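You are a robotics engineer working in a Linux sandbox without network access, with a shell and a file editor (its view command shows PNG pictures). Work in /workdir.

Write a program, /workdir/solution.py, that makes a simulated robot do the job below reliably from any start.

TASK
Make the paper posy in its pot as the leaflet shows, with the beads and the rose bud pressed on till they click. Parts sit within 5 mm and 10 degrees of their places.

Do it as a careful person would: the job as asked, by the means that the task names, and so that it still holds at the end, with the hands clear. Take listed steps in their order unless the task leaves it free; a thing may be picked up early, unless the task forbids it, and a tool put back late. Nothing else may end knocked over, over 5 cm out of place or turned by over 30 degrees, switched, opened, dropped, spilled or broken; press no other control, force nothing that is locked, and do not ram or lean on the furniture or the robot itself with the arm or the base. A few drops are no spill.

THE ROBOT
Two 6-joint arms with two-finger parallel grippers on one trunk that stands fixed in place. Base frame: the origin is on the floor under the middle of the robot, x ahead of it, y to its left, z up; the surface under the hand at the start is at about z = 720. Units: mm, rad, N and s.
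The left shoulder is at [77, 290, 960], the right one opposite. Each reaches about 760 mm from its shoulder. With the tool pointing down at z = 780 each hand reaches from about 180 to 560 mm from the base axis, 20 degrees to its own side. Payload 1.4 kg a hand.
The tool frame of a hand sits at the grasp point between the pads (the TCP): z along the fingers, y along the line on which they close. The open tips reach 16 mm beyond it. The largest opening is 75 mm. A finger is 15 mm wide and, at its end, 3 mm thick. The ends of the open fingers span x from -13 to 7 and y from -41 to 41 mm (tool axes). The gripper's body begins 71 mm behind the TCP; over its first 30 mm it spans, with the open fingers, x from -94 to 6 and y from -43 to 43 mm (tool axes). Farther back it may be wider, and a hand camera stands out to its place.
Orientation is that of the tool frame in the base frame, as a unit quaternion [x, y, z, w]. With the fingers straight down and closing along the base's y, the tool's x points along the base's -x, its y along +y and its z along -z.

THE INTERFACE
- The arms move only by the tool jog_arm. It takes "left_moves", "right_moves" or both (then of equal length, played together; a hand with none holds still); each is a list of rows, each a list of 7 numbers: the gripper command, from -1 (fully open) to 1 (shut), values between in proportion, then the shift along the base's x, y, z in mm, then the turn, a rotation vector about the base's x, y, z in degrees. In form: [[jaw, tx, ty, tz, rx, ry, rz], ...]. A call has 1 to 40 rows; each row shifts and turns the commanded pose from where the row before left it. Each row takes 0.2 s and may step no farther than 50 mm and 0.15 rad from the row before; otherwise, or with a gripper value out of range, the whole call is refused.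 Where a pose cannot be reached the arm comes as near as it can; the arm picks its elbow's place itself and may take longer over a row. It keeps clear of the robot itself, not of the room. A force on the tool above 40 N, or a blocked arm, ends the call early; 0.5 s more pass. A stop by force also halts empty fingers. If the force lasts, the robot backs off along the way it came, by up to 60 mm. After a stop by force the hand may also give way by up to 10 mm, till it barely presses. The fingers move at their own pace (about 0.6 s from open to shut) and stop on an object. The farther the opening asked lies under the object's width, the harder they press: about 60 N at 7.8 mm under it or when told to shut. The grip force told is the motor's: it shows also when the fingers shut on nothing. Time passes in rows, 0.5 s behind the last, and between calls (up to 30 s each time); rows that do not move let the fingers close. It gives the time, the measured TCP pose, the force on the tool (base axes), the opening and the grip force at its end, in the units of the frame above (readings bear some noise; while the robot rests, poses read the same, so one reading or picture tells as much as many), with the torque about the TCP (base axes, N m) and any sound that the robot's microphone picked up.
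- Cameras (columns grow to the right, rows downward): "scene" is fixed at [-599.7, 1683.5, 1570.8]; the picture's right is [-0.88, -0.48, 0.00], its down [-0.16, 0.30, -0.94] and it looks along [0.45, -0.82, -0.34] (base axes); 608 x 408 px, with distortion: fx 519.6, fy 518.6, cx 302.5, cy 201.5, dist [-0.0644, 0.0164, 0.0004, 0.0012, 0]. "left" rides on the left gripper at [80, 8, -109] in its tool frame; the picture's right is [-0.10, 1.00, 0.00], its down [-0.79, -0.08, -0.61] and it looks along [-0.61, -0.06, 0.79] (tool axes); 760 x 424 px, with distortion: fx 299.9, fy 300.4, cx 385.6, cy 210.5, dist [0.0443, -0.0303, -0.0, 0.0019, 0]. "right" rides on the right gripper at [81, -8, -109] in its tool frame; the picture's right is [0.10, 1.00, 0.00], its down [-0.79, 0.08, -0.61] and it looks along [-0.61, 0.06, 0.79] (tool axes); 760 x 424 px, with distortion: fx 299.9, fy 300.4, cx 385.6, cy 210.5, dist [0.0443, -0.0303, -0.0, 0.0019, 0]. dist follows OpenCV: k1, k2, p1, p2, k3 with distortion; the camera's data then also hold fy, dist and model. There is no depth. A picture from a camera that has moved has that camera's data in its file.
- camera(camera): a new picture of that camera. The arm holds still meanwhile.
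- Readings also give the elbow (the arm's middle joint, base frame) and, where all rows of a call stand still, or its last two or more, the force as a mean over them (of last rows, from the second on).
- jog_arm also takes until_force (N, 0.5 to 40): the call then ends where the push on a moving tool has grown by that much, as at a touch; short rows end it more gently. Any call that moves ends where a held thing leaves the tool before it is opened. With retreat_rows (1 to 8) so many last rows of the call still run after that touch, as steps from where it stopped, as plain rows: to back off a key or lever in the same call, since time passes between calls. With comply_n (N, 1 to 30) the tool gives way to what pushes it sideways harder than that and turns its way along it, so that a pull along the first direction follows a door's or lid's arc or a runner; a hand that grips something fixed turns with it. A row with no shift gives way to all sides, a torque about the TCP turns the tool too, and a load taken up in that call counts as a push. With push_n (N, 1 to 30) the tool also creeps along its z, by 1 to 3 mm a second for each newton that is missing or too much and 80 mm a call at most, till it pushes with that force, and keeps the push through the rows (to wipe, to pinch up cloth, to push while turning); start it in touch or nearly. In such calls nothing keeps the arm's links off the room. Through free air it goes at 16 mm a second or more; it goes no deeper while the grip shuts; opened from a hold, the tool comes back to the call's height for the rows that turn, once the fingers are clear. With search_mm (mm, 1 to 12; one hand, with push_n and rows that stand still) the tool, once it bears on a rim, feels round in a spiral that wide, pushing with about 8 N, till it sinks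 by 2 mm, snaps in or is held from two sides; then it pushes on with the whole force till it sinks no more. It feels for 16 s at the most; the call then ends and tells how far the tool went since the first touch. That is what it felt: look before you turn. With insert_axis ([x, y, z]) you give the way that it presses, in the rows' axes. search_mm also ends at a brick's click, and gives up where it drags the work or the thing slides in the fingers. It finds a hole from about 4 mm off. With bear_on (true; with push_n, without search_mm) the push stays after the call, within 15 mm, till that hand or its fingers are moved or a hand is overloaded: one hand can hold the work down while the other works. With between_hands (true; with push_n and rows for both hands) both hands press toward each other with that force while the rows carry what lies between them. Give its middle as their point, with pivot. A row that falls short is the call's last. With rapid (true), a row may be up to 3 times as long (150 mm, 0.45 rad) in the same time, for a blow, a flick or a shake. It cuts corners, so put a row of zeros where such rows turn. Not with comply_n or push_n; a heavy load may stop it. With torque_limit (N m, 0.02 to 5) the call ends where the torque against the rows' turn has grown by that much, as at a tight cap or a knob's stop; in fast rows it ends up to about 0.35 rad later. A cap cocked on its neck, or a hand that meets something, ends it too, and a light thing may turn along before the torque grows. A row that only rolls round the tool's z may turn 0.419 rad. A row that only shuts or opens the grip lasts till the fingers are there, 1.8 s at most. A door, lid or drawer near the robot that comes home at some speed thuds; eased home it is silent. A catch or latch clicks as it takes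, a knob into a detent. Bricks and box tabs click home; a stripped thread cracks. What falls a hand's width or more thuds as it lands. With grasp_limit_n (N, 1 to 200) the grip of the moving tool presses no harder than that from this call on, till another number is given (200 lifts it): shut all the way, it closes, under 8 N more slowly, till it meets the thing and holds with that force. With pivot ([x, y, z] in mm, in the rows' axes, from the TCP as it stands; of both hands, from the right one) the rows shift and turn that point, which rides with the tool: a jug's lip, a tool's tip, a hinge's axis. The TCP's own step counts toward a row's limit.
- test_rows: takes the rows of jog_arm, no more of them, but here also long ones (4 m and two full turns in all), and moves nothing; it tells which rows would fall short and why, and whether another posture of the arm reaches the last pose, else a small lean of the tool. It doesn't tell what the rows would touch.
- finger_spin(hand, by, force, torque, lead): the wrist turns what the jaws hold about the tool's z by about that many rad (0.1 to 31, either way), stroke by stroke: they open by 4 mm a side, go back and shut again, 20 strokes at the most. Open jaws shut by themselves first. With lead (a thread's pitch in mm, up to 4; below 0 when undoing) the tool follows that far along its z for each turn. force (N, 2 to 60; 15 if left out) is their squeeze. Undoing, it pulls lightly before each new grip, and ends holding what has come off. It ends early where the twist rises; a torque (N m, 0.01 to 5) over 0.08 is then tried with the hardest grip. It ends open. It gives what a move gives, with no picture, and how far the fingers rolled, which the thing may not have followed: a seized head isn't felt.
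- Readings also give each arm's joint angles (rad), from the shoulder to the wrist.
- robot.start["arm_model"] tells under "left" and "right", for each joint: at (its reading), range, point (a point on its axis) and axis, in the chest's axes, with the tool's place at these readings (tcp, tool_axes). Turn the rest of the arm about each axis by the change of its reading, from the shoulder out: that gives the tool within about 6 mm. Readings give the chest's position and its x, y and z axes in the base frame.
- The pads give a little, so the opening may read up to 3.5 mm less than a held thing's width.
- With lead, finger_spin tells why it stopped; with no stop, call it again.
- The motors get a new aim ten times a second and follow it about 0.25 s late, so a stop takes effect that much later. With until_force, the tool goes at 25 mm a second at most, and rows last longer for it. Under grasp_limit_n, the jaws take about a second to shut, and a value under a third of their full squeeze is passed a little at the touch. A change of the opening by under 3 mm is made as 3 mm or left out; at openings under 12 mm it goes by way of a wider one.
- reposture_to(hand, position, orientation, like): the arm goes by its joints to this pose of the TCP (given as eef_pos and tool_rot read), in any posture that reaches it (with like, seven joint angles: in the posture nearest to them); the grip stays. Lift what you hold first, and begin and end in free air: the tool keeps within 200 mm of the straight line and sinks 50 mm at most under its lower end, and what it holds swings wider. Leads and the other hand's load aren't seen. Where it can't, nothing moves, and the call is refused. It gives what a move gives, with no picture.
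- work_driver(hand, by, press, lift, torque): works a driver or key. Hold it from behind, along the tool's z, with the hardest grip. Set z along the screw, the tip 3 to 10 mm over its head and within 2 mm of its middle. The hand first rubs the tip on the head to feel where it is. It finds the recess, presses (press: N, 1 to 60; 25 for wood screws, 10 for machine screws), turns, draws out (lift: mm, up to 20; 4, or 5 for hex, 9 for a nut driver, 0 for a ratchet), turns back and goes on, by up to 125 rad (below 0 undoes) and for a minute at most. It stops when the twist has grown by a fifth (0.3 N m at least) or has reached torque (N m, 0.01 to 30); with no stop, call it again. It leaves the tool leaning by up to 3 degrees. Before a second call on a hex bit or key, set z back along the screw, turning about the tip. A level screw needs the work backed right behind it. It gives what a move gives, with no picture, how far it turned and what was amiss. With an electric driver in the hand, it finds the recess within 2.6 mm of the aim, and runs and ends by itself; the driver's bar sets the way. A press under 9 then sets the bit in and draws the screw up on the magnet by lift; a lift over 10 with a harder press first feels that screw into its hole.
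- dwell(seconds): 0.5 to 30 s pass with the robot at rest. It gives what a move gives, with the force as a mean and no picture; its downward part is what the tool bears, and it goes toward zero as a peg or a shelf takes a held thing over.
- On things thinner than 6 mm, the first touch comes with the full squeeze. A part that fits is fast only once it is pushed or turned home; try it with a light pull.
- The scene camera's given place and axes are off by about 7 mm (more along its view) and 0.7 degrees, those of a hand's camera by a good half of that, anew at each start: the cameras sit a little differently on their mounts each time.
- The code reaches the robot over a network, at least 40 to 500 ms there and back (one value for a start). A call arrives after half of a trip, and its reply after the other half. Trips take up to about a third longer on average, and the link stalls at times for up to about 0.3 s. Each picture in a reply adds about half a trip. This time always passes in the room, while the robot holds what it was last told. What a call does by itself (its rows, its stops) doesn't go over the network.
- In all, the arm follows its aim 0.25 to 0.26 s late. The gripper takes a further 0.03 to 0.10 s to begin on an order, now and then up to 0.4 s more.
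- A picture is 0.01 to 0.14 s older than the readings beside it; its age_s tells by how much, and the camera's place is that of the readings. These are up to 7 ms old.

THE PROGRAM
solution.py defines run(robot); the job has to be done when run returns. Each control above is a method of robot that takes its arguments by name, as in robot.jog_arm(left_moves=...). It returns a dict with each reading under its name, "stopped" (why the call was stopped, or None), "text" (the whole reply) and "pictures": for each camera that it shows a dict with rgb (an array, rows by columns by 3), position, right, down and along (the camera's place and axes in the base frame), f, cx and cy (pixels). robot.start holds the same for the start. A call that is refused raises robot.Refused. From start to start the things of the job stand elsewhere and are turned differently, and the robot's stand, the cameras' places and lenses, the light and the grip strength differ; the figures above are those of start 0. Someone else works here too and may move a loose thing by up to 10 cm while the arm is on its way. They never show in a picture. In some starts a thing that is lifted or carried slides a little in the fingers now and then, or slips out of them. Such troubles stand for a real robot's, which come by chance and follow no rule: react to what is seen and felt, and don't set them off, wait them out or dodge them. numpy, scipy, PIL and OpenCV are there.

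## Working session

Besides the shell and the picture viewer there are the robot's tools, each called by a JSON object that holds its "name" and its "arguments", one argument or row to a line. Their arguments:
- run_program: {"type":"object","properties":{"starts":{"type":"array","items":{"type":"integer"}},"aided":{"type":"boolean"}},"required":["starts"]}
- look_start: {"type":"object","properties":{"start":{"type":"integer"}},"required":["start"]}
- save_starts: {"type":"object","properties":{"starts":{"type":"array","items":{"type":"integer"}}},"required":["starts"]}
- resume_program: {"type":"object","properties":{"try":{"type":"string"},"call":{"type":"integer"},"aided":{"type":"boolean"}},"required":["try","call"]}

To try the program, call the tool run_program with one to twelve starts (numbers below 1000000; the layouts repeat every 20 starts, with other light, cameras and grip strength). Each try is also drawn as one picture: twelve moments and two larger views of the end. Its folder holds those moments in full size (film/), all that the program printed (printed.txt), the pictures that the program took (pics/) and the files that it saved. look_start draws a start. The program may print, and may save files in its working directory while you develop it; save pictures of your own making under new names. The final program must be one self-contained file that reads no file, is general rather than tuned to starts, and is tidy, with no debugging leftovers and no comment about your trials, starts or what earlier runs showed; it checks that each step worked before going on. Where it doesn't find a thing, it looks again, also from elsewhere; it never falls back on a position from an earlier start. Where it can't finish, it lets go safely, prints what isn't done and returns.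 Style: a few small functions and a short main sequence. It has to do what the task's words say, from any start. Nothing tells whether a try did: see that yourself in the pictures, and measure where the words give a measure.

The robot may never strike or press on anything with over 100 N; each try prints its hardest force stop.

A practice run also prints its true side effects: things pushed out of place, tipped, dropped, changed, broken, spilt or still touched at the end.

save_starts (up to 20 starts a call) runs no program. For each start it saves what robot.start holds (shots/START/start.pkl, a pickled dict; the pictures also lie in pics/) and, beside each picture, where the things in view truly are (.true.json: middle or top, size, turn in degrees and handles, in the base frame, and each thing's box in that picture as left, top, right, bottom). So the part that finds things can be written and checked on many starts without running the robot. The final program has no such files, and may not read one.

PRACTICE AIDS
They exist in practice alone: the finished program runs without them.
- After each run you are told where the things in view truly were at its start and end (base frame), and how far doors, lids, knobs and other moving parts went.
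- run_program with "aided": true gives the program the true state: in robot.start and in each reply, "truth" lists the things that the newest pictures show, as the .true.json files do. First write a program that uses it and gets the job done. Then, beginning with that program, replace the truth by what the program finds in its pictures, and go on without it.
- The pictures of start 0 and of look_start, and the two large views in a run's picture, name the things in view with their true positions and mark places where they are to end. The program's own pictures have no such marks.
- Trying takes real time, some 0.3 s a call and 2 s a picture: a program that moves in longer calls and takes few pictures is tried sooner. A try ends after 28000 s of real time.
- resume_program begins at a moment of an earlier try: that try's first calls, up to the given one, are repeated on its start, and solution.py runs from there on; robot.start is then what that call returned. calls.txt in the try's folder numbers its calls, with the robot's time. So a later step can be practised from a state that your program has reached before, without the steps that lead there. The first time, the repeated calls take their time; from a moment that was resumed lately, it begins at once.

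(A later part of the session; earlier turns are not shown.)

```bash
cd /workdir && wc -l dev/src/*.py dev/debug.py && ls runs
```

```text
    77 dev/src/a_geometry.py
   134 dev/src/b_shapes.py
   210 dev/src/c_vision.py
   222 dev/src/d_arm.py
   141 dev/src/e_calibrate.py
   170 dev/src/f_space.py
   295 dev/src/g_find.py
   214 dev/src/h_plan.py
   339 dev/src/i_work.py
   183 dev/src/j_job.py
    82 dev/debug.py
  2067 total
002_start1
003_start0
004_start0
005_start0
006_start0
006_start1
006_start2
007_start0
008_start3
009_start0
010_start0
011_start0
011_start2
011_start5
011_start9
012_start1
012_start10
012_start13
012_start3
012_start4
012_start6
012_start7
012_start8
013_start2
014_start0
014_start2
015_start0
015_start1
016_start0
017_start0
017_start1
```

```bash
cd /workdir && cat dev/src/a_geometry.py dev/src/b_shapes.py
```

```text
"""Makes the paper posy of the leaflet: three leaves, three stems with a flower and a bead each, and the rose."""
import contextlib
import copy
import functools
import itertools

import cv2
import numpy as np
from scipy.linalg import block_diag
from scipy.sparse import bsr_matrix, coo_matrix
from scipy.sparse.csgraph import connected_components
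from scipy.spatial import cKDTree
from scipy.spatial.transform import Rotation

DEG = np.pi / 180
X, Y, Z = np.eye(3)
IN_DEGREES = np.array([1, 1, 1, DEG, DEG, DEG])


# ---------------------------------------------------------------- poses (4 x 4 matrices, mm)

def unit(v):
    return v / np.maximum(np.linalg.norm(v, axis=-1, keepdims=True), 1e-12)


def pose(place=(0, 0, 0), axes=None):
    t = np.eye(4)
    t[:3, 3] = place
    if axes is not None:
        t[:3, :3] = axes
    return t


def shift(x=0.0, y=0.0, z=0.0):
    return pose((x, y, z))


def turn(vector):
    """A turn about the origin by a rotation vector (rad)."""
    return pose(axes=cv2.Rodrigues(np.asarray(vector, float))[0])


def about(axis, degrees):
    return turn(axis * degrees * DEG)


def inverse(t):
    return pose(-t[:3, :3].T @ t[:3, 3], t[:3, :3].T)


def carry(t, points):
    return np.asarray(points) @ t[:3, :3].T + t[:3, 3]


def displace(twist):
    return pose(twist[:3], turn(twist[3:])[:3, :3])


def nudge(t, twist):
    """The pose shifted by twist[:3] and turned about its own origin by twist[3:], both in the outer axes."""
    return pose(t[:3, 3] + twist[:3], turn(twist[3:])[:3, :3] @ t[:3, :3])


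def twist_between(a, b):
    return np.r_[b[:3, 3] - a[:3, 3], Rotation.from_matrix(b[:3, :3] @ a[:3, :3].T).as_rotvec()]


def angle_between(u, v):
    return np.arccos(np.clip(unit(u) @ unit(v), -1, 1)) / DEG


def grid_of(*axes):
    return np.stack(np.meshgrid(*axes, indexing="ij"), -1)


def ramp(value, low, high):
    return np.clip((value - low) / (high - low), 0, 1)


# ---------------------------------------------------------------- shapes

RED, GREEN, YELLOW, PALE, DARK, WOOD = range(6)


class Shape:
    """A mesh of coloured pieces; each piece is a grid of points whose rows are closed loops."""

    def __init__(self, *pieces):
        self.corners = np.concatenate([grid.reshape(-1, 3) for grid, _ in pieces])
        faces, colours, first = [], [], 0
        for grid, colour in pieces:
            here = first + np.arange(grid.size // 3).reshape(grid.shape[:2])
            onward = np.roll(here, -1, 1)
            for triple in ((here[:-1], onward[:-1], onward[1:]), (here[:-1], onward[1:], here[1:])):
                faces.append(np.stack(triple, -1).reshape(-1, 3))
                colours.append(np.repeat(np.broadcast_to(colour, len(grid) - 1), grid.shape[1]))
            first += here.size
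        self.faces, self.colours = np.concatenate(faces), np.concatenate(colours)
        meeting = {}
        for number, face in enumerate(self.faces.tolist()):
            for edge in itertools.combinations(sorted(face), 2):
                meeting.setdefault(edge, []).append(number)
        self.edges = np.array(list(meeting))
        self.sides = np.array([(numbers[0], numbers[-1]) for numbers in meeting.values()])
        a, b, c = np.moveaxis(self.corners[self.faces], 1, 0)
        normals = unit(np.cross(b - a, c - a))
        one, other = self.sides.T
        self.sharp = ((one == other) | (self.colours[one] != self.colours[other])
                      | ((normals[one] * normals[other]).sum(1) < 0.65))

    def triangles(self, t):
        return carry(t, self.corners)[self.faces]

    def squashed(self, direction, factor):
        shape = copy.copy(self)
        shape.corners = self.corners + (factor - 1) * np.outer(self.corners @ direction, direction)
        return shape

    def skin(self):
        """Points some 2.5 mm apart, all over the surface."""
        points = []
        for a, b, c in self.corners[self.faces]:
            u, v = (np.linspace(0, 1, int(np.linalg.norm(edge) / 2) + 2)[:, None] for edge in (b - a, c - b))
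            points.append((a + u[:, None] * (b - a + v * (c - b))).reshape(-1, 3))
        points = np.concatenate(points)
        return points[np.unique(np.round(points / 2.5), axis=0, return_index=True)[1]]


def lathe(profile, steps=20):
    """The grid of a profile of (radius, height) pairs, turned about z."""
    radius, height = np.array(profile, float).T
    angle = np.arange(steps) * 2 * np.pi / steps
    radius = np.maximum(radius, 0.01) * 2 / (1 + np.cos(np.pi / steps))
    return np.dstack([np.outer(radius, np.cos(angle)), np.outer(radius, np.sin(angle)), np.outer(height, np.ones(steps))])


def boxes(sections):
    """The grid through rectangles given as (x from, x to, y from, y to, z)."""
    return np.array([[(a, c, z), (b, c, z), (b, d, z), (a, d, z)] for a, b, c, d, z in sections], float)


def petals(count, foot, bend, tip, notch, bluntness):
    """A bowl along the curve foot, bend, tip (radius, height), with its edge cut into petals down to notch."""
    across = np.tile([0, 0.25, 0.5, 0.75, 1, 0.75, 0.5, 0.25], count)
    s = np.linspace(0, 1, 5)[:, None, None] * (1 - (1 - notch) * across ** bluntness)[:, None]
    radius, height = np.moveaxis((1 - s) ** 2 * foot + 2 * s * (1 - s) * bend + s ** 2 * tip, -1, 0)
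    angle = np.arange(len(across)) * 2 * np.pi / len(across)
    return np.dstack([radius * np.cos(angle), radius * np.sin(angle), height])
def bowl(colour, hub_height, *petal_form):
    hub = lathe([(7, 0), (7, hub_height), (2.2, hub_height), (2.2, 0)], 16)
    return Shape((petals(*petal_form), colour), (hub, [colour, colour, DARK]))


def stem(collar, length):
    profile = [(0, 0), (3, 0), (3, collar - 8), (7, collar), (1.8, collar), (1.8, length - 2), (0.8, length), (0, length)]
    return Shape((lathe(profile, 14), [GREEN] * 4 + [PALE] * 3))


def leaf():
    outline = [(0, 0), (4, 0), (4, 34), (8.8, 40), (13.8, 50), (16.2, 60), (16.1, 70), (14.1, 80), (10.7, 90), (6.3, 100),
               (0.2, 112.3)]
    return Shape((boxes([(-1, 1, -half, half, z) for half, z in outline]), GREEN))


def bead():
    latitude = np.linspace(-0.9, np.pi / 2, 9)
    return Shape((lathe([(0, 0), *zip(7.6 * np.cos(latitude), 5.95 + 7.6 * np.sin(latitude))], 16), YELLOW))


# The mouths of the pot's sockets, z pointing out of them.
MIDDLE_SOCKET = shift(z=85)
ROUND_SOCKETS = [about(Z, 120 * k) @ shift(28.7, 0, 83.1) @ about(Y, 23.2) for k in range(3)]
FLAT_SOCKETS = [about(Z, 120 * k + 60) @ shift(43.2, 0, 78.5) @ about(Y, 44) for k in range(3)]


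def pot():
    body = lathe([(36.4, 0), (47.1, 50.9), (50, 50.9), (50, 60), (44.7, 60), (0, 60)], 36)
    tube = lathe([(5.8, -28), (5.8, 0), (4.05, 0), (4.05, -12)], 14)
    sleeve = boxes([(-a, a, -b, b, z) for a, b, z in ((3.3, 6.45, -30), (3.3, 6.45, 0), (1.43, 4.47, 0), (1.43, 4.47, -12))])
    return Shape((body, [PALE] * 4 + [GREEN]), *[(carry(t, tube), GREEN) for t in (MIDDLE_SOCKET, *ROUND_SOCKETS)],
                 *[(carry(t, sleeve), GREEN) for t in FLAT_SOCKETS])


def racks():
    return Shape(*[(boxes([(-a, a, y - 95, y + 95, 0), (-a, a, y - 95, y + 95, 27.2), (0, 0, y, y, 27.2)]), WOOD)
                   for a, y in ((18.1, -200), (20.1, 200))])


FINGER = np.array([(-5.9, 5.8, 0.2, 3, 14.9), (-28, 5.8, 0.8, 7.6, -10.6), (-43.6, 6, 2, 14.2, -27.5),
                   (-61.5, 6.2, 3.7, 20.7, -43.6), (-90, 7, 3.7, 24, -48), (-90, 7, 3.7, 24, -62)])


@functools.lru_cache(None)
def gripper(opening):
    finger = boxes([FINGER[0] * [1, 1, 0, 0, 1], *FINGER]) + Y * opening / 2
    body = boxes([(-44, -44, 0, 0, -60), (-94, 8, -52, 52, -60), (-94, 8, -52, 52, -86), (-76, -12, -32, 32, -86),
                  (-76, -12, -32, 32, -190)])
    return Shape((finger, DARK), (finger * [1, -1, 1], DARK), (body, DARK))


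POT, RACKS, LEAF, BEAD = pot(), racks(), leaf(), bead()
SHORT_STEM, LONG_STEM = stem(75, 89), stem(102, 130)
FLOWER = bowl(PALE, 5, 6, (5, 0), (17.9, 7.2), (23.7, 16.9), 0.39, 1.12)
CALYX = bowl(GREEN, 3.5, 5, (5, 0), (20.4, 0), (26.4, 9.3), 0.28, 1.14)
LARGE_CUP = bowl(RED, 4, 5, (2, 0), (26.4, -0.5), (28.5, 25.8), 0.88, 1.9)
MIDDLE_CUP = bowl(RED, 4, 5, (4.2, 0), (21.7, 2), (20.85, 25.6), 0.89, 2.3)
SMALL_CUP = bowl(RED, 4, 4, (4, 0), (14.3, -0.4), (14.3, 24.3), 0.91, 1.9)
BUD = Shape((lathe([(0, 0), (7.1, 0), (8.3, 1.2), (8.3, 24), (5.1, 27.2), (0, 27.2)], 16), RED))
```

```bash
cd /workdir && cat dev/src/c_vision.py dev/src/d_arm.py
```

```text
# ---------------------------------------------------------------- pictures

class View:
    """A picture with its lens, the pose of its camera and a soft map for each colour."""

    def __init__(self, picture, camera, jaws=np.zeros((0, 3, 3))):
        self.lens = np.array([[picture["f"], 0, picture["cx"]],
                              [0, picture.get("fy", picture["f"]), picture["cy"]], [0, 0, 1]])
        self.distortion = np.array(picture.get("dist", np.zeros(5)), float)
        self.camera = camera
        self.jaws, self.other_hand = jaws, jaws[:0]
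        self.raw = picture["rgb"]
        rgb = self.raw.astype(np.float32)
        coarse = rgb[::6, ::6].reshape(-1, 3) + 1
        self.rgb = cv2.split(rgb / np.median(coarse / coarse.mean(1, keepdims=True), axis=0))
        r, g, b = (cv2.GaussianBlur(plane, (0, 0), 0.6) for plane in self.rgb)
        total = r + g + b + 30
        self.maps = np.uint8(255 * np.array([
            ramp((r - np.maximum(g, b)) / total, 0.14, 0.26),
            ramp((g - np.maximum(r, b)) / total, 0.015, 0.055),
            ramp((g - b) / total, 0.17, 0.25) * ramp((r - g) / total, -0.04, 0.0),
            ramp(np.minimum(np.minimum(r, g), b), 40, 200),
            1 - ramp(np.maximum(np.maximum(r, g), b), 50, 140),
            ramp((g - b) / total, 0.04, 0.07) * ramp((r - g) / total, 0.02, 0.045)]))
        self.size = np.array(rgb.shape[1::-1])

    def free(self):
        """Ones where the view's own gripper doesn't stand in the picture."""
        mask = np.ones(self.size[::-1], np.uint8)
        for triangle in self.project(self.jaws):
            cv2.fillConvexPoly(mask, np.round(triangle).astype(np.int32), 0)
        return cv2.erode(mask, np.ones((15, 15)))

    @property
    def eye(self):
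        return self.camera[:3, 3]

    def depth(self, points):
        return (points - self.eye) @ self.camera[:3, 2]

    def project(self, points):
        p = (np.asarray(points) - self.eye) @ self.camera[:3, :3]
        x, y = np.moveaxis(np.clip(p[..., :2] / np.maximum(p[..., 2:], 1), -1.7, 1.7), -1, 0)
        k1, k2, p1, p2, k3 = self.distortion
        s = x * x + y * y
        c = np.minimum(s, 2.5)
        bulge = 1 + c * (k1 + c * (k2 + c * k3))
        bent = np.stack([x * bulge + 2 * p1 * x * y + p2 * (s + 2 * x * x),
                         y * bulge + 2 * p2 * x * y + p1 * (s + 2 * y * y)], -1)
        return bent * self.lens[[0, 1], [0, 1]] + self.lens[:2, 2]

    def slopes(self, pixels):
        """Where the pixels' rays cross the plane one unit before the camera."""
        pixels = np.asarray(pixels, float).reshape(-1, 1, 2)
        return cv2.undistortPointsIter(pixels, self.lens, self.distortion, None, None, (3, 12, 1e-6))[:, 0]

    def rays(self, pixels):
        slopes = self.slopes(pixels)
        return unit(np.c_[slopes, np.ones(len(slopes))] @ self.camera[:3, :3].T)

    def holds(self, pixels, border=2):
        return ((pixels > border) & (pixels < self.size - 1 - border)).all(-1)


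def sample(planes, pixels):
    grid = pixels.astype(np.float32)
    return np.dstack([cv2.remap(plane, grid, None, cv2.INTER_LINEAR, borderMode=cv2.BORDER_REPLICATE) for plane in planes])


def cast(triangles, eye, rays):
    """Distance to the first triangle on each ray, and that triangle's number (-1 for none)."""
    a, b, c = np.moveaxis(triangles - eye, 1, 0)
    sides = np.stack([np.cross(b, c), np.cross(c, a), np.cross(a, b)])
    volume = (sides[0] * a).sum(1)
    sides = (sides / np.where(abs(volume) < 1e-6, 1e-6, volume)[:, None]).astype(np.float32)
    u, v, w = sides @ rays.T.astype(np.float32)
    nearness = (u + v + w) * ((u >= 0) & (v >= 0) & (w >= 0) & (abs(volume) >= 1e-6)[:, None])
    first = nearness.argmax(0)
    nearest = nearness[first, np.arange(len(rays))]
    return 1 / np.maximum(nearest, 1e-9), np.where(nearest > 0, first, -1)


def hidden(view, points, screens):
    """Tells the points that lie behind the view's own fingers or behind the given triangles."""
    blinds = np.concatenate([view.jaws, view.other_hand, *screens])
    pixels, outlines = view.project(points), view.project(np.ascontiguousarray(blinds.transpose(1, 0, 2)))
    near = ((outlines.max(0) > pixels.min(0) - 15) & (outlines.min(0) < pixels.max(0) + 15)).all(1)
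    if not near.any():
        return np.zeros(len(points), bool)
    return cast(blinds[near], view.eye, unit(points - view.eye))[0] < np.linalg.norm(points - view.eye, axis=1)


class Outline:
    """Points on those edges of a placed shape that a view shows, with the colours on either side."""

    def __init__(self, shape, corners, view, screens=(), spacing=2.5):
        triangles = corners[shape.faces]
        normals = np.cross(triangles[:, 1] - triangles[:, 0], triangles[:, 2] - triangles[:, 0])
        facing = (normals * (triangles[:, 0] - view.eye)).sum(1) > 0
        edges = shape.edges[shape.sharp | (facing[shape.sides[:, 0]] != facing[shape.sides[:, 1]])]
        ends = view.project(corners)[edges]
        lengths = np.linalg.norm(ends[:, 1] - ends[:, 0], axis=1) * view.holds(ends, -150).all(1)
        run = np.cumsum(lengths)
        marks = np.arange(spacing / 2, run[-1], spacing)
        which = np.searchsorted(run, marks)
        self.edges, self.share = edges[which], 1 - ((run[which] - marks) / lengths[which])[:, None]
        self.normal = unit(ends[which, 1] - ends[which, 0])[:, ::-1] * [1, -1]
        self.colours = np.zeros((len(marks), 2), int)
        self.view = view
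        self.keep(view.holds(self.pixels(corners), 3) & (view.depth(self.points(corners)) > 30))
        if len(self.edges):
            self.keep(self.visible(shape, corners, screens))

    def visible(self, shape, corners, screens):
        points, pixels, count = self.points(corners), self.pixels(corners), len(self.edges)
        eye = self.view.eye
        reach = np.linalg.norm(points - eye, axis=1)
        beside = self.view.rays(np.r_[pixels - 1.2 * self.normal, pixels + 1.2 * self.normal])
        distance, face = cast(corners[shape.faces], eye, np.r_[beside, unit(points - eye)])
        self.colours = np.where(face >= 0, shape.colours[face], -1)[:2 * count].reshape(2, -1).T
        covered = hidden(self.view, eye + beside * np.tile(reach, 2)[:, None], screens).reshape(2, -1).any(0)
        return (distance[2 * count:] > reach - 0.8) & ~covered & (self.colours.max(1) >= 0)

    def keep(self, mask):
        self.edges, self.share = self.edges[mask], self.share[mask]
        self.normal, self.colours = self.normal[mask], self.colours[mask]

    def points(self, corners):
        return corners[self.edges[:, 0]] * (1 - self.share) + corners[self.edges[:, 1]] * self.share

    def pixels(self, corners):
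        return self.view.project(self.points(corners))

    def profile(self, corners, steps):
        """Across each point: how sharply the picture changes, and how well the change suits the colours."""
        across = self.pixels(corners)[:, None] + steps[:, None] * self.normal[:, None]
        along = (self.normal[:, ::-1] * [1, -1])[:, None]
        rgb = sum(sample(self.view.rgb, across + k * along) for k in (-1, 0, 1)) / 3
        change = np.linalg.norm(np.roll(rgb, -1, 1) - np.roll(rgb, 1, 1), axis=2)
        change = cv2.GaussianBlur(change, (5, 1), 0.9)
        maps = sample(self.view.maps, across) / 255
        drop = np.roll(maps, 3, 1) - np.roll(maps, -3, 1)
        drop = np.dstack([drop, np.zeros(drop.shape[:2])])
        rows = np.arange(len(drop))
        suits = drop[rows, :, self.colours[:, 0]] - drop[rows, :, self.colours[:, 1]]
        suits = np.where((self.colours[:, 0] == self.colours[:, 1])[:, None], 0.45, np.clip(0.15 + 1.5 * suits, 0, 1))
        contrast = change / (rgb.mean(2) + 25)
        return change, suits * ramp(contrast, 0.02, 0.22)

    def search(self, corners, span):
        """Sets, for each point, where the picture's edge lies within span pixels and how sure that is."""
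        if not len(self.edges):
            self.goal = self.weight = np.zeros(0)
            return
        steps = np.arange(-span - 1.5, span + 1.6, 0.5)
        change, merit = self.profile(corners, steps)
        peak = (change >= np.roll(change, 1, 1)) & (change > np.roll(change, -1, 1)) & (abs(steps) <= span)
        best = (merit * peak * np.exp(-0.7 * (steps / span) ** 2)).argmax(1)
        rows = np.arange(len(best))
        before, top, after = (change[rows, (best + k) % len(steps)] for k in (-1, 0, 1))
        offset = steps[best] + 0.25 * np.clip((after - before) / np.maximum(2 * top - before - after, 1e-6), -1, 1)
        self.goal = (self.pixels(corners) * self.normal).sum(1) + offset
        self.weight = (merit * peak)[rows, best]

    def misfit(self, corners):
        return (self.pixels(corners) * self.normal).sum(1) - self.goal


class Fit:
    """Moves shapes onto their edges in pictures. A sighting is (shape, view, place, screens): place(x) is the shape's
    pose and screens are triangles that may hide it. x starts at 0 and is about sigma at most."""

    def __init__(self, sightings, sigma, spans=(5, 3, 2, 1.5), start=None):
        self.sightings, self.sigma = sightings, np.asarray(sigma, float)
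        self.x = np.zeros(len(sigma)) if start is None else np.array(start, float)
        for span in spans:
            self.outlines = [Outline(shape, corners, view, screens)
                             for (shape, view, _, screens), corners in zip(sightings, self.corners(self.x))]
            for outline, corners in zip(self.outlines, self.corners(self.x)):
                outline.search(corners, span)
            self.settle(span)

    def corners(self, x):
        return [carry(place(x), shape.corners) for shape, _, place, _ in self.sightings]

    def misfit(self, x):
        return np.concatenate([outline.misfit(corners) for outline, corners in zip(self.outlines, self.corners(x))])

    def settle(self, span):
        merit = np.concatenate([outline.weight for outline in self.outlines])
        error = self.misfit(self.x)
        slope = np.array([(self.misfit(self.x + d) - error) / d.sum() for d in np.diag(self.sigma * 1e-3)]).T
        step = np.zeros(len(self.x))
        for scale in np.geomspace(span, max(span / 4, 0.45), 6):
            weight = merit / (1 + ((error + slope @ step) / scale) ** 2) ** 2 / max(scale, 0.7) ** 2
            self.spread = np.linalg.inv(slope.T * weight @ slope + np.diag(self.sigma ** -2))
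            step = -self.spread @ (slope.T * weight @ error + self.x / self.sigma ** 2)
        self.x = self.x + step
        agree = merit * (abs(error + slope @ step) < 0.9)
        self.counts = np.array([len(outline.weight) for outline in self.outlines])
        self.votes = np.array([share.sum() for share in np.split(agree, np.cumsum(self.counts)[:-1])])

    def support(self, which=slice(None)):
        """The share of the expected edges that the pictures bear out."""
        return self.votes[which].sum() / (self.counts[which].sum() + 10)


# ---------------------------------------------------------------- the arms

LINKS = [shift(), shift(x=20), shift(z=264), shift(245, 0, 60), shift(z=-74), shift()]
AXES = np.array([Z, Y, Y, Y, X, Z])
STRAIGHT = np.array([0, 0, 1, 1, 1, 0]) * np.pi / 2
DOWN = about(Y, 180)
FLANGE = DOWN @ shift(44, 0, 166.3)
LOWEST = np.array([-2.5, -1.5, 0.36, -1.52, 0.05, -2.04])
HIGHEST = np.array([2.5, 2.04, 3.0, 1.52, 3.09, 2.04])
WEIGHTS = np.array([0, 14.4, 9.6, 4.5, 3.4, 6.9])
CENTRES = np.array([(0, 0, 0, 1), (0, 0, 132, 1), (122, 0, 30, 1), (0, 0, -74, 1), (0, 0, -20, 1), (-5, 0, -75, 1)])
SAG = np.array([0, 0.055, 0, 0.4, 1.0, 0]) * DEG                  # rad per N m that the readings don't show
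GIVE = 1 / np.array([70, 70, 62, 15, 15, 12])                     # rad per N m between order and reading
FRICTION = np.array([3, 5.5, 5.5, 4.5, 4, 4]) / 1000              # rad that a moving joint trails its order
PLAY = 0.0023                                                     # rad of backlash each way in the first joint
TRAIL = 0.8 * FRICTION + PLAY * np.eye(6)[0]


def foot_of(side):
    return shift(60, -300 * side, 960)


def senses(side):
    return np.array([side, 1, 1, 1, -side, -side])


def frames(side, joints):
    """The poses of an arm's six links and of its tool, for one or many sets of joint angles."""
    t, chain = foot_of(side), []
    for link, axis, angle in zip(LINKS, AXES, np.moveaxis((joints - STRAIGHT) * senses(side), -1, 0)):
        k = pose(axes=np.cross(np.eye(3), axis)) - np.diag([0, 0, 0, 1])
        t = t @ link @ (np.eye(4) + np.multiply.outer(np.sin(angle), k) + np.multiply.outer(1 - np.cos(angle), k @ k))
        chain.append(t)
    return np.stack(chain + [t @ FLANGE], -3)


def joints_for(side, tool):
    """The joint angles for one or many poses of the tool; nan where the arm is too short."""
    wrist = inverse(foot_of(side)) @ tool @ inverse(FLANGE)
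    ahead, aside, up = np.moveaxis(wrist[..., :3, 3], -1, 0)
    swing = np.arctan2(aside, ahead)
    outward, across = (np.cos(a)[..., None] * wrist[..., 0, :3] + np.sin(a)[..., None] * wrist[..., 1, :3]
                       for a in (swing, swing + np.pi / 2))
    pitch = np.arctan2(outward[..., 2], wrist[..., 2, 2])
    x, z = np.hypot(ahead, aside) - 20 + 74 * np.sin(pitch), up + 74 * np.cos(pitch)
    span, upper, fore = np.hypot(x, z), 264, np.hypot(245, 60)
    with np.errstate(invalid="ignore"):
        shoulder = np.arctan2(x, z) - np.arccos((upper ** 2 + span ** 2 - fore ** 2) / (2 * upper * span))
        elbow = np.pi - np.arccos((upper ** 2 + fore ** 2 - span ** 2) / (2 * upper * fore)) + np.arctan2(60, 245)
    return np.stack([side * swing, shoulder, elbow, pitch + np.pi - shoulder - elbow,
                     np.pi / 2 + side * np.arcsin(np.clip(across[..., 2], -1, 1)),
                     -side * np.arctan2(across[..., 0], across[..., 1])], -1)


def levers(side, chain, points):
    """How points (one for each link, or one for all) move per radian of each joint: joint, point, xyz."""
    axes = np.einsum("jab,jb->ja", chain[:6, :3, :3], AXES) * senses(side)[:, None]
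    return np.cross(axes[:, None], np.atleast_2d(points) - chain[:6, None, :3, 3])


def weight_torques(side, joints):
    chain = frames(side, joints)
    centres = np.einsum("jab,jb->ja", chain[:6, :3], CENTRES)
    return -np.triu(levers(side, chain, centres)[..., 2]) @ WEIGHTS / 1000


class Arm:
    """Where an arm truly is, by its readings and its calibrated errors, and the orders that take it elsewhere."""

    def __init__(self, name, start):
        self.name, self.side = name, 1 if name == "right" else -1
        self.errors = np.array([np.zeros(6), SAG, np.zeros(6), np.zeros(6)])   # joints, sag, camera mount, arm's foot
        self.play, self.swing, self.jaw, self.held, self.grip = 0.0, None, -1.0, None, None
        self.bias, self.heading, self.push = np.zeros(6), np.zeros(6), np.zeros(3)
        self.read(start)
        self.order = self.motors
        picture = start["pictures"][name]
        axes = Rotation.from_matrix(np.transpose([picture["right"], picture["down"], picture["along"]])).as_matrix()
        self.given_mount = inverse(frames(self.side, self.motors)[-1]) @ pose(picture["position"], axes)

    def read(self, reply):
        axes = Rotation.from_quat(reply[self.name + "_tool_rot"]).as_matrix()
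        self.motors = joints_for(self.side, pose(reply[self.name + "_eef_pos"], axes))
        self.opening = reply[self.name + "_width"]
        self.force = np.array(reply[self.name + "_force"])
        self.torque = np.array(reply[self.name + "_torque"])
        self.take_up_play(self.motors[0])

    def take_up_play(self, swing):
        if self.swing is not None:
            self.play = np.clip(self.play - (swing - self.swing), -PLAY, PLAY)
        self.swing = swing

    @property
    def posture(self):
        """The readings with the backlash, and the torques that the arm's weight puts on its joints."""
        return self.motors + np.eye(6)[0] * self.play, weight_torques(self.side, self.motors)

    def true_joints(self, readings, torques):
        return readings + self.errors[0] + self.errors[1] * torques

    @property
    def joints(self):
        return self.true_joints(*self.posture)

    @property
    def footing(self):
        return foot_of(self.side) @ displace(self.errors[3]) @ inverse(foot_of(self.side))

    @property
    def mount(self):
        return nudge(self.given_mount, self.errors[2])

    def tool_at(self, joints):
        return self.footing @ frames(self.side, joints)[..., -1, :, :]

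    @property
    def tool(self):
        return self.tool_at(self.joints)

    pose = tool

    @property
    def carried(self):
        """Points on the held thing and on what rides on it, in the tool's frame."""
        if self.held is None:
            return np.zeros((0, 3))
        skin = np.concatenate([carry(thing.pose, thing.shape.skin) for thing in self.held.family()])
        return carry(inverse(self.tool), skin[::len(skin) // 400 + 1])

    def reach(self, tool):
        return joints_for(self.side, inverse(self.footing) @ tool)

    def slack(self, joints):
        """How far the nearest joint is from its limit (rad); -1 out of reach."""
        motors = joints - self.errors[0]
        return np.nan_to_num(np.minimum(motors - LOWEST, HIGHEST - motors).min(-1), nan=-1)

    def motors_for(self, joints):
        rough = joints - self.errors[0]
        return rough - self.errors[1] * weight_torques(self.side, rough)

    def deflection(self, joints, force):
        """The angles by which the orders must lead for the fingertips to exert this force."""
        chain = self.footing @ frames(self.side, joints)
        return GIVE * (levers(self.side, chain, carry(chain[-1], 12 * Z))[:, 0] @ force) / 1000

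    def rows_to(self, orders):
        rows = []
        for order in orders:
            a, b = frames(self.side, np.array([self.order, order]))[:, -1]
            step = twist_between(a, b)
            count = int(max(np.linalg.norm(step[:3]) / 45, np.linalg.norm(step[3:]) / 0.14)) + 1
            rows += [[self.jaw, *map(float, step / count / IN_DEGREES)]] * count
            self.order = order
        return rows


class Trouble(Exception):
    """A step has gone wrong."""


class Robot:
    """The two arms and the calls that move them."""

    def __init__(self, link):
        self.link, self.clicks = link, 0
        self.arms = self.right, self.left = Arm("right", link.start), Arm("left", link.start)

    def other(self, arm):
        return self.left if arm is self.right else self.right

    def jog(self, arm, rows, **options):
        for first in range(0, len(rows), 40):
            reply = self.link.jog_arm(**{arm.name + "_moves": rows[first:first + 40]}, **options)
            for each in self.arms:
                each.read(reply)
            self.clicks += "click" in reply["text"].lower()
            heard(reply)
            if reply["stopped"] or "out of reach" in reply["text"]:
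                arm.order, arm.bias = arm.motors, np.zeros(6)
                raise Trouble(f"the {arm.name} arm was stopped: {reply['stopped'] or 'out of reach'}")

    def follow(self, arm, path, rest=1):
        """Runs through a list of true joint angles, one a row, with the orders ahead by friction and push."""
        if (arm.slack(np.array(path)) < 0).any():
            raise Trouble(f"the {arm.name} arm can't reach that far")
        orders = []
        for joints, step in zip(path, np.diff([arm.joints, *path], axis=0)):
            arm.heading = np.clip(arm.heading + step / 0.0005, -1, 1)
            orders.append(arm.motors_for(joints) + TRAIL * arm.heading + arm.bias + arm.deflection(joints, arm.push))
            if abs(joints[0] - path[-1][0]) > 4 * PLAY:
                arm.take_up_play(joints[0] - arm.errors[0, 0])
        self.jog(arm, arm.rows_to(orders) + [[arm.jaw, 0, 0, 0, 0, 0, 0]] * rest)
        trace(arm, path[-1])

    def settle(self, arm, tool, tolerance, point=15 * Z, across=np.eye(3), tries=8):
        """Goes straight to a pose, and again till a point of the tool is within tolerance of its place."""
        for attempt in range(tries):
            self.follow(arm, straight(arm, arm.tool, tool))
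            miss = np.linalg.norm(across @ (carry(tool, point) - carry(arm.tool, point)))
            if miss < tolerance * (1 + 0.15 * attempt):
                break
            arm.bias = arm.bias + (0.7 if miss > 3 else 0.2) * (arm.reach(tool) - arm.joints)
        return miss

    def open(self, arm, width):
        arm.jaw = max(1 - (width + 0.4) / 37.5, -1.0)
        self.jog(arm, [[arm.jaw, 0, 0, 0, 0, 0, 0]] * 3)

    def shut(self, arm, force):
        arm.jaw = 1.0
        self.jog(arm, [[arm.jaw, 0, 0, 0, 0, 0, 0]] * 9, grasp_limit_n=force)

    def look(self, arm):
        picture = self.link.camera(camera=arm.name)["pictures"][arm.name]
        view = View(picture, arm.tool @ arm.mount, gripper(round(arm.opening)).triangles(arm.tool))
        view.arm, view.posture, view.tool, view.picture = arm, arm.posture, arm.tool, picture
        view.other_hand = gripper(round(self.other(arm).opening)).triangles(self.other(arm).tool)
        return view
```

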